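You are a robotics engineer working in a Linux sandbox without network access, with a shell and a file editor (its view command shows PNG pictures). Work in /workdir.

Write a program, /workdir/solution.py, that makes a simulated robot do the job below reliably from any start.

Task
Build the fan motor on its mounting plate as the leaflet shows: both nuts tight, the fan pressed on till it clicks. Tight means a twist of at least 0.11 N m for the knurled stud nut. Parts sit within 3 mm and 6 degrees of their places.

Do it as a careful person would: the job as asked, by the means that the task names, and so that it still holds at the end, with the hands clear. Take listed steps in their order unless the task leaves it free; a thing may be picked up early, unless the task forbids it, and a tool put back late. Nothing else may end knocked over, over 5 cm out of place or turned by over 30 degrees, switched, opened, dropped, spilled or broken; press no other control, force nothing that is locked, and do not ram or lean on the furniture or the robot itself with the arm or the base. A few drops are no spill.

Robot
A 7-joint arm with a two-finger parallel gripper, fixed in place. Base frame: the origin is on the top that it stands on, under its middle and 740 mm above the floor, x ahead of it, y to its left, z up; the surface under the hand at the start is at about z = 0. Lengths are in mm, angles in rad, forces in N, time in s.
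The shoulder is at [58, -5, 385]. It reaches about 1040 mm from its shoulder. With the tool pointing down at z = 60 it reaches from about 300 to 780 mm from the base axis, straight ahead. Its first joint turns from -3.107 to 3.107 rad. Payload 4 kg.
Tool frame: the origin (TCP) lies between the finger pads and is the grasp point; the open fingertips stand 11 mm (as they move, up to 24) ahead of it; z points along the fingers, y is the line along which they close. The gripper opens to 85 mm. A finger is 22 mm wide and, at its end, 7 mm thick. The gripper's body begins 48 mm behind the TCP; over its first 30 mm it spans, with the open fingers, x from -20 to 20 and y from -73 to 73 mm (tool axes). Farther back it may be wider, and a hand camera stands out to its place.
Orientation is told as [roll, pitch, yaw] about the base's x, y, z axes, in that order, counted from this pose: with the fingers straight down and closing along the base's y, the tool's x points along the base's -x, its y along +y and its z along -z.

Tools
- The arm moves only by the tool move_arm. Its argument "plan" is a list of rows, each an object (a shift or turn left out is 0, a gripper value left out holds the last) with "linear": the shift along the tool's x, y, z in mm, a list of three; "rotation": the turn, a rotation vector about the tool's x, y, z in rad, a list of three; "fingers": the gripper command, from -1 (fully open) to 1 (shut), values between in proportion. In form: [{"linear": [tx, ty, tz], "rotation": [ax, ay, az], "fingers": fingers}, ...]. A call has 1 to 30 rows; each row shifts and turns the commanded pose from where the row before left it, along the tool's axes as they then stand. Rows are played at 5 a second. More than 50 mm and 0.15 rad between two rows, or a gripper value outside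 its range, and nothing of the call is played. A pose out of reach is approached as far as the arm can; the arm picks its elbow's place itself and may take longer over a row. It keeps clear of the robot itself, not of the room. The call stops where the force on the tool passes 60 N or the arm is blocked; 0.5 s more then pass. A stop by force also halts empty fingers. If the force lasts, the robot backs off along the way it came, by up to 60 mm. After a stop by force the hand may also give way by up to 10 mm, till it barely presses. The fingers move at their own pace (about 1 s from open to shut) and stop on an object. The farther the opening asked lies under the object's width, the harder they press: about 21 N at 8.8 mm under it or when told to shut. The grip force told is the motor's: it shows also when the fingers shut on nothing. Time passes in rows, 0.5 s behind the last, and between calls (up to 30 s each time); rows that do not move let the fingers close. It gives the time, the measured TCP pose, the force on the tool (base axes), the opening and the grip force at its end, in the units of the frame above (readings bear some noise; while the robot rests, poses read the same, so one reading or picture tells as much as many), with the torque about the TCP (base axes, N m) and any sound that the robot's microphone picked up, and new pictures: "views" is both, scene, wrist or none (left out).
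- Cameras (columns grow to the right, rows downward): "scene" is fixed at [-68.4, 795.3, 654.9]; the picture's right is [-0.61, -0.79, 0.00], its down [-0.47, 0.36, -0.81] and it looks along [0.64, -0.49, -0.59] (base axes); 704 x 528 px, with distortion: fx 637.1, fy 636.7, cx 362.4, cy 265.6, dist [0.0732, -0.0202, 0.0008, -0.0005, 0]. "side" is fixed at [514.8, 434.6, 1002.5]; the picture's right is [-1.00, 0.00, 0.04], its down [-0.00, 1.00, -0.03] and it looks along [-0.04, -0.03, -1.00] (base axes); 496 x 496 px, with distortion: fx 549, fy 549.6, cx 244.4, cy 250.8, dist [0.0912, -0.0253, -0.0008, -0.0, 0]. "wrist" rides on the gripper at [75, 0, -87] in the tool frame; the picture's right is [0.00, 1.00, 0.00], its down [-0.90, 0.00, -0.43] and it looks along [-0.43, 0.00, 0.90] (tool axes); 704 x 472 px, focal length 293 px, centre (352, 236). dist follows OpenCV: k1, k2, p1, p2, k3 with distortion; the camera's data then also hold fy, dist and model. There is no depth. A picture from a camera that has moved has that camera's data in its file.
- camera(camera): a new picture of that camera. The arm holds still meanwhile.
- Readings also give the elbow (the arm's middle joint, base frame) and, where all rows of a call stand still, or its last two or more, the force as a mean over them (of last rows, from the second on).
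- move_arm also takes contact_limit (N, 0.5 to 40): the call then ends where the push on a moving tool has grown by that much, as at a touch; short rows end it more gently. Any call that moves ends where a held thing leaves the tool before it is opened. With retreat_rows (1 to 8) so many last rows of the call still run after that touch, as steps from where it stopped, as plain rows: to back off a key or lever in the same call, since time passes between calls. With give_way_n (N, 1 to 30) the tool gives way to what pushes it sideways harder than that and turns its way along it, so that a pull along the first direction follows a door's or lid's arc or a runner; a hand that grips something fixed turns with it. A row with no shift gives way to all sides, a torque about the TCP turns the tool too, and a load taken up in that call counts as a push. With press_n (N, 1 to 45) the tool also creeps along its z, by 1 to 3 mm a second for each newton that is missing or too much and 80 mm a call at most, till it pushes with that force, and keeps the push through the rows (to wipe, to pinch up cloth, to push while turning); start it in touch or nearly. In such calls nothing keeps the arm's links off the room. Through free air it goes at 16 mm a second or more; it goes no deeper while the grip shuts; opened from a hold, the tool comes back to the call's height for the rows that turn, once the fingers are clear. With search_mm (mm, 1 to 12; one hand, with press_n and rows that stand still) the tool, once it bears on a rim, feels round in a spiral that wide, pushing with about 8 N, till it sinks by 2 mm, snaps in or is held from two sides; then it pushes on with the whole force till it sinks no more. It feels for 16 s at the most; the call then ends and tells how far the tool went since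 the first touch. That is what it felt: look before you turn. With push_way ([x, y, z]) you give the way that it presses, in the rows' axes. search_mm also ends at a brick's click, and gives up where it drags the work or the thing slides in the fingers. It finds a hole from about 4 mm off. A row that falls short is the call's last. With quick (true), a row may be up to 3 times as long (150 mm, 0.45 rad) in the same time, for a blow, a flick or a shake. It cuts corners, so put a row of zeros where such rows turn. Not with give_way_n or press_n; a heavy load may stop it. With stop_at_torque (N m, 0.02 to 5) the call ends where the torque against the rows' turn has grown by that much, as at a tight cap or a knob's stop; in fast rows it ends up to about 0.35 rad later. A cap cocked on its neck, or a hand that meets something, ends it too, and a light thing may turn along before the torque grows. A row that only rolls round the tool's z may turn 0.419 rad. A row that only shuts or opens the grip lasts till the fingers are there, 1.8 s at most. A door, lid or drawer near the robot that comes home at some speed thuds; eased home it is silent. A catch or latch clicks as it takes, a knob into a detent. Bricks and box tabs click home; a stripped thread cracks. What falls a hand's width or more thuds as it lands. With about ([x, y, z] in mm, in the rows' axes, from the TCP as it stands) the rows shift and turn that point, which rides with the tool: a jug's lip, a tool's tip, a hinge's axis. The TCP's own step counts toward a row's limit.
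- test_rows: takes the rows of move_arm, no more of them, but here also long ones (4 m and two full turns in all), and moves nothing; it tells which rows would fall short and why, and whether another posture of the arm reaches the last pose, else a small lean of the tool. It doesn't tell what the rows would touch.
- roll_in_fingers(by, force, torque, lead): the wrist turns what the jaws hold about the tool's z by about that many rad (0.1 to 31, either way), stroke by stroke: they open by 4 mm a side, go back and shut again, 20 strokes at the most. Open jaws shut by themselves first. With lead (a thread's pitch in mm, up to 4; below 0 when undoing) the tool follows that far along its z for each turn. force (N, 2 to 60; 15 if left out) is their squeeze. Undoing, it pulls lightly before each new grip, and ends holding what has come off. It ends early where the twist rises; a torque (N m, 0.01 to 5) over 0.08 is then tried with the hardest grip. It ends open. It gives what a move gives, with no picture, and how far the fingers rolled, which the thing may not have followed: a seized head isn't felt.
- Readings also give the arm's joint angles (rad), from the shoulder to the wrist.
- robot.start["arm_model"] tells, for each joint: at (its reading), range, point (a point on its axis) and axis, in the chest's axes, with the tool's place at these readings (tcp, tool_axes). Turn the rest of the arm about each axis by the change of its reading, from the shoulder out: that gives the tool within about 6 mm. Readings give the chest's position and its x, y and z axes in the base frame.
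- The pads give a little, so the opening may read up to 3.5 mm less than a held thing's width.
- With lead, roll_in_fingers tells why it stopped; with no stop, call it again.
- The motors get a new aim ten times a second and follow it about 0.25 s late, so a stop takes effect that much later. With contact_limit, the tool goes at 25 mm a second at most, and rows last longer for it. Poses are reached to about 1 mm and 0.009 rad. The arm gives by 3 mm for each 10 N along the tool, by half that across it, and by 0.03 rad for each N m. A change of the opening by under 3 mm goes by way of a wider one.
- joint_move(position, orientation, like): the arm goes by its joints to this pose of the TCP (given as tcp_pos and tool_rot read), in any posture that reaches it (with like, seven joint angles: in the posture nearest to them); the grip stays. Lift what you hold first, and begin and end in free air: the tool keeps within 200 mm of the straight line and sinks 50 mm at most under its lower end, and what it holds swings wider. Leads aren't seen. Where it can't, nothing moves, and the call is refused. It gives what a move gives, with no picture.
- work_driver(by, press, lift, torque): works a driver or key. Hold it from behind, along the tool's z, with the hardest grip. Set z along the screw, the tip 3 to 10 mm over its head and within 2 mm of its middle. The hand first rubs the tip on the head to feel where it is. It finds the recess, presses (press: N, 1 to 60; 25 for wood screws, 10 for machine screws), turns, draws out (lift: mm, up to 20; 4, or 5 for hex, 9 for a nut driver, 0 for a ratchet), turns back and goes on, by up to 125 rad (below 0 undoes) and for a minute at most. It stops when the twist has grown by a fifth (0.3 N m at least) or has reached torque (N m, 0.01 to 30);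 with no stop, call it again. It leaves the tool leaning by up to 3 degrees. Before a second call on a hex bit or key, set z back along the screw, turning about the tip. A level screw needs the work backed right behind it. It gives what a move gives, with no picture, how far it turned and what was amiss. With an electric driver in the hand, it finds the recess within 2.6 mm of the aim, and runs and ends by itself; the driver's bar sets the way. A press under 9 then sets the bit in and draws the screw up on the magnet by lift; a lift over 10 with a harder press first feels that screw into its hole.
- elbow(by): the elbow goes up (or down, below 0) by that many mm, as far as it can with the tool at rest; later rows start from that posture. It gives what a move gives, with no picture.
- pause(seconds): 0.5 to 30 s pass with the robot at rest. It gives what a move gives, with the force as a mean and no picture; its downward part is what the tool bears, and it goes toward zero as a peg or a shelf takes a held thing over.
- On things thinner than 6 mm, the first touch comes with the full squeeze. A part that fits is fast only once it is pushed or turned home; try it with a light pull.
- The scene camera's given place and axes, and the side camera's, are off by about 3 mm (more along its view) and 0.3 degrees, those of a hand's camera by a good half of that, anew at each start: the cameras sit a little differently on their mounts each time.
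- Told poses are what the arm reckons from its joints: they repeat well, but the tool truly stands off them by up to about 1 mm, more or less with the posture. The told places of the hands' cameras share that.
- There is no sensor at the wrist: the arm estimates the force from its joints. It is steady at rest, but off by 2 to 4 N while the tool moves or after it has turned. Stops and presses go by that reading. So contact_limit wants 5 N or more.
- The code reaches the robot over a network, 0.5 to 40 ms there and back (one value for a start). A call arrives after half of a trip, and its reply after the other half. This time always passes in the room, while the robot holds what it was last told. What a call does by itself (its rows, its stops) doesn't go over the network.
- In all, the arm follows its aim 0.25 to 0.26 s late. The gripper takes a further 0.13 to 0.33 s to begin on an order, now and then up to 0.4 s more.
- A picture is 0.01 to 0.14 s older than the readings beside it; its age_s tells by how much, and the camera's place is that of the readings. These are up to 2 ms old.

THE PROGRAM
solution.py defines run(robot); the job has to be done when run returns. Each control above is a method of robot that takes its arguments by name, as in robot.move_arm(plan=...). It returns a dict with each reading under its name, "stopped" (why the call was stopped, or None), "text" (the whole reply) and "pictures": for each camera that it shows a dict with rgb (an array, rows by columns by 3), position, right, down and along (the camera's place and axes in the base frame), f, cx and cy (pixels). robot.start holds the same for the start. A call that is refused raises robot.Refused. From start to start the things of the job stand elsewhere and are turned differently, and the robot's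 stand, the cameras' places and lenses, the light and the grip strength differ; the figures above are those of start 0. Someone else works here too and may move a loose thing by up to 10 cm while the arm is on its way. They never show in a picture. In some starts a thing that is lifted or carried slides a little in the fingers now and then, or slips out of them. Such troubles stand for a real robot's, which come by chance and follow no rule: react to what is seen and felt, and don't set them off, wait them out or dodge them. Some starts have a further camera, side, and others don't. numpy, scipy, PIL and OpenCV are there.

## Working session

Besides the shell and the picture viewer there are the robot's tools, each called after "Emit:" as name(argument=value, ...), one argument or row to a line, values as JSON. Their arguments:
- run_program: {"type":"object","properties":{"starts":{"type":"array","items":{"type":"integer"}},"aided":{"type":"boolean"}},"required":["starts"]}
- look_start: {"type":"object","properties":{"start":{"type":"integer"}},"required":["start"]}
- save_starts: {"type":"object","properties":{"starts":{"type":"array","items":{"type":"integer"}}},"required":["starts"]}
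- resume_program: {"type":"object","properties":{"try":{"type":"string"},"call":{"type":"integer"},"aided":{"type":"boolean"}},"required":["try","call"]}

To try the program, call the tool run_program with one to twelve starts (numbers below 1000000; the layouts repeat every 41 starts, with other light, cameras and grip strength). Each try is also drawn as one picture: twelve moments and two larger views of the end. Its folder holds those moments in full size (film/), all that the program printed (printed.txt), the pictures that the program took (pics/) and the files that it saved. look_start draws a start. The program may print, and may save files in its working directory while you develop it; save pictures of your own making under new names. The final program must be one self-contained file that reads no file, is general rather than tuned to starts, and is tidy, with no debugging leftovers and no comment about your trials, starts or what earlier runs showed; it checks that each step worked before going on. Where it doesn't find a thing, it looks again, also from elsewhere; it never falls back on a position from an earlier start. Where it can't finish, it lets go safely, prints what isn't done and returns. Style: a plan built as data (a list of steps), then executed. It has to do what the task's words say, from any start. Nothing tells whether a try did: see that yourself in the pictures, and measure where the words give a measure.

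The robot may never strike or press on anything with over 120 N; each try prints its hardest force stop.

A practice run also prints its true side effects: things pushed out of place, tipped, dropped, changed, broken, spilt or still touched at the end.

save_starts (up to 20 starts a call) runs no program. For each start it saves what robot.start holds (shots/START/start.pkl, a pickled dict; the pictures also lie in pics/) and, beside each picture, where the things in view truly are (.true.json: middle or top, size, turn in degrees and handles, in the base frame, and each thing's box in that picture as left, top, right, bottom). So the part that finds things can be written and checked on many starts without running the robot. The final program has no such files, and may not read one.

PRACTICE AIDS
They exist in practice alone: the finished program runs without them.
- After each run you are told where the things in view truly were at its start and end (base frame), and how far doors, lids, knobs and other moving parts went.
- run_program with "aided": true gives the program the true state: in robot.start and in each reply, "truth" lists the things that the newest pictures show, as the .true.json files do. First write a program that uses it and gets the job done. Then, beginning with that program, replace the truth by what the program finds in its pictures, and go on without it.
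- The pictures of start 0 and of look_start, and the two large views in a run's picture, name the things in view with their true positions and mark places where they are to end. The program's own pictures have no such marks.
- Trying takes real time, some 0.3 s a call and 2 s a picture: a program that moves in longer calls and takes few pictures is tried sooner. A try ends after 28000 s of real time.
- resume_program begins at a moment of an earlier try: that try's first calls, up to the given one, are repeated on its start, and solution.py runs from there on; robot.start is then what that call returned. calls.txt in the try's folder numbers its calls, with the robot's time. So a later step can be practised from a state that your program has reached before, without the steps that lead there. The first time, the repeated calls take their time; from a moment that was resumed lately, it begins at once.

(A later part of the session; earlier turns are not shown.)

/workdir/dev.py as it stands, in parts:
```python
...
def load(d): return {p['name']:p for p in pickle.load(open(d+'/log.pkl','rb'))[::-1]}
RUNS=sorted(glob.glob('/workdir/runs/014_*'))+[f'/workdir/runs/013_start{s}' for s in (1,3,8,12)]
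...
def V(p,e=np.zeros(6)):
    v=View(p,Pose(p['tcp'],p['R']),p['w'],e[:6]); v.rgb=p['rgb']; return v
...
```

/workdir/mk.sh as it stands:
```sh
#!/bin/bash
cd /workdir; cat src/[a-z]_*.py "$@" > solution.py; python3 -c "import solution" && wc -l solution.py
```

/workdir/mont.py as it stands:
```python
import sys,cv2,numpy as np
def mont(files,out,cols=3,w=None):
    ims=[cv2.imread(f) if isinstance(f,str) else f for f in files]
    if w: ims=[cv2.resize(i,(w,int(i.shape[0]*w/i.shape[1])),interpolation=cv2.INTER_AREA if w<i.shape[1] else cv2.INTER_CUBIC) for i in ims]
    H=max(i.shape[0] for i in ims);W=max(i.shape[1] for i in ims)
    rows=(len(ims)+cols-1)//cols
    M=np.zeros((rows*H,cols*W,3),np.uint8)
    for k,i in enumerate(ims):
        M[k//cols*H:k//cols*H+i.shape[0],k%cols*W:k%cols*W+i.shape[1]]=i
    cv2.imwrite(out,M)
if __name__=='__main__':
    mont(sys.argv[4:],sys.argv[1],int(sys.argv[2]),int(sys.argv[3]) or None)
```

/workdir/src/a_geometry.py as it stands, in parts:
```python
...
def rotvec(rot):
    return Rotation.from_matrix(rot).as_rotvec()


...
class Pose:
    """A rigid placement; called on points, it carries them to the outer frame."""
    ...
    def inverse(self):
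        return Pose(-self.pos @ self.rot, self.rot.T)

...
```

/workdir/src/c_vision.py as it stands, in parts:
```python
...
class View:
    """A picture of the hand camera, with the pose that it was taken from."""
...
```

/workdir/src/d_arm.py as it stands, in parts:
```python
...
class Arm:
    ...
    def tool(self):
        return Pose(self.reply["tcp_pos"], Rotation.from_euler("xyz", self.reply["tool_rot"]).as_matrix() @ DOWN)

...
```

View /workdir/v/a.png

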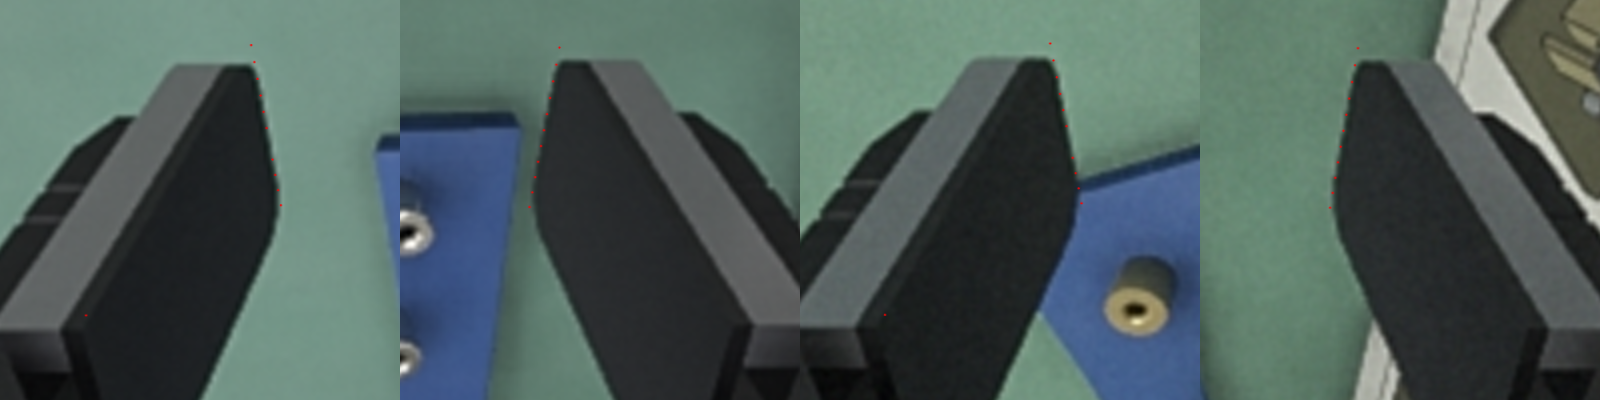

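```bash
cd /workdir && cat > t5.py <<'E'
from dev import *
for s in (20,18):
    L=pickle.load(open(f'runs/015_start{s}/log.pkl','rb'))
    print({k:v for k,v in L[0].items() if k not in('rgb','truth','R')})
    R0=None
    for p in L[:14]:
        v=V(p); m=v.tool.inverse()@v.told; R0=m.rot if R0 is None else R0
        print(p['name'],m.pos,rotvec(m.rot@R0.T)*1000,p.get('age_s'))
o=[]
for i in range(60):
    s=pickle.load(open(f'shots/{i}/start.pkl','rb')); t=Pose(s['tcp_pos'],Rotation.from_euler('xyz',s['tool_rot']).as_matrix()@DOWN)
    m=t.inverse()@View(s['pictures']['wrist'],t,85,np.zeros(6)).told; o.append([*m.pos,*m.rot[:,2]*1000,*m.rot[:,0]*1000])
print(np.mean(o,0),np.std(o,0))
E
python3 t5.py
```

```text
{'position': array([443.3, 349.3, 427.1]), 'right': array([ 1.,  0., -0.]), 'down': array([ 0.  , -0.9 ,  0.43]), 'along': array([ 0.  , -0.43, -0.9 ]), 'f': 292.8, 'cx': 352.0, 'cy': 236.0, 'age_s': 0.11, 'name': 'survey#0', 'tcp': array([443.4, 273. , 340. ]), 'w': 85.1, 'e': array([0., 0., 0., 0., 0., 0.])}
survey#0 [ 76.13  -0.14 -87.25] [ 0. -0.  0.] 0.11
survey#1 [ 76.2   -0.26 -87.2 ] [ 0.02 -1.11  0.12] 0.127
survey#2 [ 75.1   -0.75 -87.6 ] [ 2.86  0.32 -0.39] 0.111
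survey#3 [ 75.5    0.97 -87.  ] [ 0.48 -3.08 -0.58] 0.12
survey#4 [ 75.43   1.03 -87.45] [ 0.27 -3.    0.73] 0.134
survey#5 [ 75.4    0.88 -87.  ] [ 1.26 -2.76 -0.1 ] 0.135
0bracket_mount#6 [ 75.1   0.7 -87.8] [ 0.49 -3.21 -0.13] 0.123
0bracket_mount#7 [ 75.5    0.72 -87.28] [ 0.98 -3.24  0.5 ] 0.136
0bracket_mount#8 [ 75.35   0.72 -87.1 ] [ 0.78 -3.9  -0.39] 0.13
{'position': array([419.9, 373.1, 428. ]), 'right': array([ 1.,  0., -0.]), 'down': array([ 0.  , -0.91,  0.42]), 'along': array([-0.  , -0.42, -0.91]), 'f': 292.8, 'cx': 352.0, 'cy': 236.0, 'age_s': 0.133, 'name': 'survey#0', 'tcp': array([419.8, 299.2, 340.3]), 'w': 85.2, 'e': array([0., 0., 0., 0., 0., 0.])}
survey#0 [ 74.51   0.06 -87.18] [ 0.  0. -0.] 0.133
survey#1 [ 74.01  -0.12 -87.28] [-1.11 -0.67 -1.32] 0.104
survey#2 [ 75.28   0.64 -87.45] [-0.11  0.12 -0.8 ] 0.123
survey#3 [ 75.2   -0.59 -87.31] [ 1.35  1.65 -0.5 ] 0.132
survey#4 [ 74.9   -0.95 -87.5 ] [ 0.59  2.66 -1.5 ] 0.122
survey#5 [ 75.15  -0.75 -87.4 ] [ 1.31  0.87 -1.62] 0.129
0bracket_mount#6 [ 75.07  -0.65 -87.65] [ 1.97  1.78 -1.51] 0.119
0bracket_mount#7 [ 74.86  -0.67 -87.5 ] [ 0.68  0.58 -0.4 ] 0.114
0bracket_mount#8 [ 75.35  -0.68 -87.1 ] [ 0.54  2.32 -1.03] 0.115
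0bracket_mount#9 [ 75.32  -0.79 -87.48] [ 1.14  1.51 -0.72] 0.133
1spacer_mount#10 [ 74.95  -0.65 -87.3 ] [ 0.85  1.47 -0.35] 0.121
1spacer_mount#11 [ 75.12  -0.53 -87.25] [ 1.27  0.11 -1.96] 0.11
1spacer_mount#12 [ 74.85  -0.45 -87.2 ] [ 1.97  1.57 -2.43] 0.111
1spacer_mount#13 [ 75.42  -0.5  -87.35] [ 0.51  1.35 -0.6 ] 0.102
[  75.05    0.02  -87.34 -430.19   -0.23  902.74   -0.05 1000.      0.22] [0.68 0.59 0.16 0.79 0.84 0.37 1.03 0.   0.96]
```

```bash
cd /workdir && cat > t5.py <<'E'
from dev import *
s=pickle.load(open('shots/0/start.pkl','rb')); print(s['arm_model']['range'])
for d in RUNS[:12]:
    L=load(d); print(d[-7:],' '.join(f"{n[:5]}:{V(p).tool.yaw:.2f}/{p['q'][6]-V(p).tool.yaw:.1f}" for n,p in list(L.items())[::-1] if n.endswith('_shut') and n[0] not in '27'))
a=[]
import json
for i in range(41):
    T=json.load(open(glob.glob(f'shots/{i}/pics/*scene.true.json')[0])); T=T if isinstance(T,list) else T.get('things',T)
    a.append([[(t['yaw']%360)-180 for t in T if n in t['name']][:1] for n in('coil','rotor board')])
print(sorted(x[0] for x in a))
E
python3 t5.py
```

```text
[[-3.05433, 3.05433], [-2.19911, 2.19911], [-3.05433, 3.05433], [0.03491, 2.53073], [-3.05433, 3.05433], [-2.04204, 2.04204], [-3.05433, 3.05433]]
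start10 0brac:0.09/2.2 1spac:0.00/0.8 3fram:0.09/2.6 4coil:0.19/2.2 5roto:0.00/0.9 6spac:0.00/0.9 8brac:0.09/2.4 9nut_:-0.00/1.0
start11 0brac:-0.32/2.4 1spac:0.00/1.4 3fram:-0.32/2.6 4coil:-0.21/2.4 5roto:0.00/1.2 6spac:-0.00/1.6 8brac:-0.31/2.3 9nut_:0.00/1.3 10nut:0.00/1.6 11fan:0.00/1.3
start13 0brac:-0.14/2.4 1spac:-0.00/1.2 3fram:-0.14/2.6 4coil:-0.03/2.3 5roto:0.00/1.2 6spac:-0.00/1.3 8brac:-0.14/2.3 9nut_:0.00/1.3 10nut:0.01/1.7 11fan:-0.00/1.3
start14 0brac:0.09/2.0 1spac:-0.00/0.8 3fram:0.09/2.4 4coil:0.20/2.1 5roto:-0.00/1.0 6spac:-0.00/1.0 8brac:0.09/2.4 9nut_:0.00/1.1
_start2 0brac:-0.04/2.3 1spac:0.00/1.2 3fram:-0.04/2.6 4coil:0.07/2.3 5roto:-0.00/1.1 6spac:-0.00/1.4 8brac:-0.03/2.5 9nut_:-0.00/1.2 10nut:0.00/1.9 11fan:-0.00/1.6
start29 0brac:-0.63/2.3 1spac:0.00/0.9 3fram:-0.63/2.4 4coil:-0.52/2.1 5roto:-0.00/0.9 6spac:-0.00/1.0 8brac:-0.63/2.3 9nut_:-0.00/1.0
start34 0brac:-0.14/2.1 1spac:-0.00/0.9 3fram:-0.14/2.4 4coil:-0.03/2.1
_start4 0brac:0.17/2.2 1spac:0.00/1.0 3fram:0.18/2.5 4coil:0.28/2.2 5roto:0.00/0.9 6spac:-0.00/1.2 8brac:0.17/2.3 9nut_:-0.00/1.0
_start5 0brac:0.07/2.0 1spac:0.00/0.8 3fram:0.07/2.4 4coil:0.18/2.1 5roto:-0.00/1.0 6spac:0.01/1.0 8brac:0.07/2.4 9nut_:-0.00/1.1
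_start6 0brac:0.01/2.1 1spac:0.00/1.0 3fram:0.02/2.5 4coil:0.12/2.1 5roto:0.01/1.0 6spac:0.01/1.2 8brac:0.02/2.4 9nut_:-0.00/1.1 10nut:0.00/1.6
_start7 0brac:-0.24/2.2 1spac:0.00/0.9 3fram:-0.24/2.4 4coil:-0.14/2.1 5roto:-0.00/1.0 6spac:-0.00/1.0 8brac:-0.24/2.4 9nut_:0.00/1.1
_start9 0brac:0.17/2.0 1spac:-0.00/0.7 3fram:0.17/2.4 4coil:0.28/2.1 5roto:-0.00/0.9 6spac:-0.00/1.0 8brac:0.17/2.4 9nut_:-0.00/1.0
[[-30.0], [-16.0], [-14.0], [-12.0], [-12.0], [-10.0], [-8.0], [-5.0], [-2.0], [-2.0], [-2.0], [-2.0], [-1.0], [-1.0], [-1.0], [1.0], [1.0], [2.0], [3.0], [3.0], [4.0], [4.0], [4.0], [5.0], [6.0], [7.0], [7.0], [7.0], [8.0], [9.0], [10.0], [11.0], [11.0], [12.0], [13.0], [16.0], [16.0], [17.0], [19.0], [20.0], [25.0]]
```

```bash
cd /workdir && grep -rh -i "test_rows" runs/*/calls.txt | head -3 | cut -c1-300; cat > solution.py <<'E'
def run(robot):
    print(robot.test_rows(plan=[{'linear':[0,0,-100]},{'rotation':[0,0,1.0]}]))
    print(robot.test_rows(plan=[{'linear':[0,0,-100]},{'rotation':[0,0,-2.0]},{'linear':[400,0,0]}]))
    r=robot.camera(camera='wrist'); print({k:v for k,v in r.items() if k!='pictures'})
E
```

```text
(no output)
```

Emit:
resume_program(
  try="015_start20",
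  call=32,
)

```text
start 20: the program ran to its end; ended at 64 s after 3 calls; force stops 0; side effects: motor bracket is still touched; picture: runs/018_start20/film.png
truly, at the start (base frame, mm): bearing bracket middle [717.0, 366.0, 19.0], turned 173.0 degrees; bearing bracket middle [614.0, 379.0, 19.0], turned 173.0 degrees; stud spacer middle [293.0, 252.0, 15.0], turned 174.0 degrees; stud spacer middle [251.0, 256.0, 15.0], turned 174.0 degrees; stud spacer middle [297.0, 299.0, 15.0], turned 174.0 degrees; stud spacer middle [255.0, 303.0, 15.0], turned 174.0 degrees; laminated motor frame middle [704.0, 277.0, 17.0], turned 173.0 degrees; field coil middle [605.0, 289.0, 24.0], turned 179.0 degrees; rotor middle [166.0, 374.0, 63.0], turned 174.0 degrees; knurled stud nut middle [293.0, 359.0, 14.0], turned 174.0 degrees; knurled stud nut middle [241.0, 364.0, 14.0], turned 174.0 degrees; fan middle [165.0, 285.0, 21.0], turned 174.0 degrees; rotor board middle [218.0, 314.0, 12.0], turned 174.0 degrees
truly, at the end (base frame, mm): bearing bracket middle [717.0, 366.0, 19.0], turned 173.0 degrees; bearing bracket middle [441.0, 306.0, 107.0], turned -180.0 degrees; stud spacer middle [293.0, 252.0, 15.0], turned 174.0 degrees; stud spacer middle [251.0, 256.0, 15.0], turned 174.0 degrees; stud spacer middle [297.0, 299.0, 15.0], turned 174.0 degrees; stud spacer middle [255.0, 303.0, 15.0], turned 174.0 degrees; laminated motor frame middle [704.0, 277.0, 17.0], turned 173.0 degrees; field coil middle [605.0, 289.0, 24.0], turned 179.0 degrees; rotor middle [166.0, 374.0, 63.0], turned 174.0 degrees; knurled stud nut middle [293.0, 359.0, 14.0], turned 174.0 degrees; knurled stud nut middle [241.0, 364.0, 14.0], turned 174.0 degrees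; fan middle [165.0, 285.0, 21.0], turned 174.0 degrees; motor mounting plate middle [440.0, 320.0, 52.0], turned 180.0 degrees; motor leaflet middle [443.0, 83.0, 133.0], turned 179.0 degrees; core board middle [659.0, 317.0, 8.0], turned 173.0 degrees; rotor board middle [218.0, 314.0, 12.0], turned 174.0 degrees
{'stopped': None, 'text': 'every row is in reach', 'every row is in reach': '', 'pictures': {}}
{'stopped': None, 'text': 'would fall short: row 2, 3 (row 2: joint 6, 7 at its end (1 is at the shoulder); short by 1.0 mm and 0.367 rad; another posture of the arm reaches the last pose)', 'would fall short': 'row 2, 3 (row 2: joint 6, 7 at its end (1 is at the shoulder); short by 1.0 mm and 0.367 rad; another posture of the arm reaches the last pose)', 'pictures': {}}
{'stopped': None, 'text': 'taken', 'taken': ''}
```

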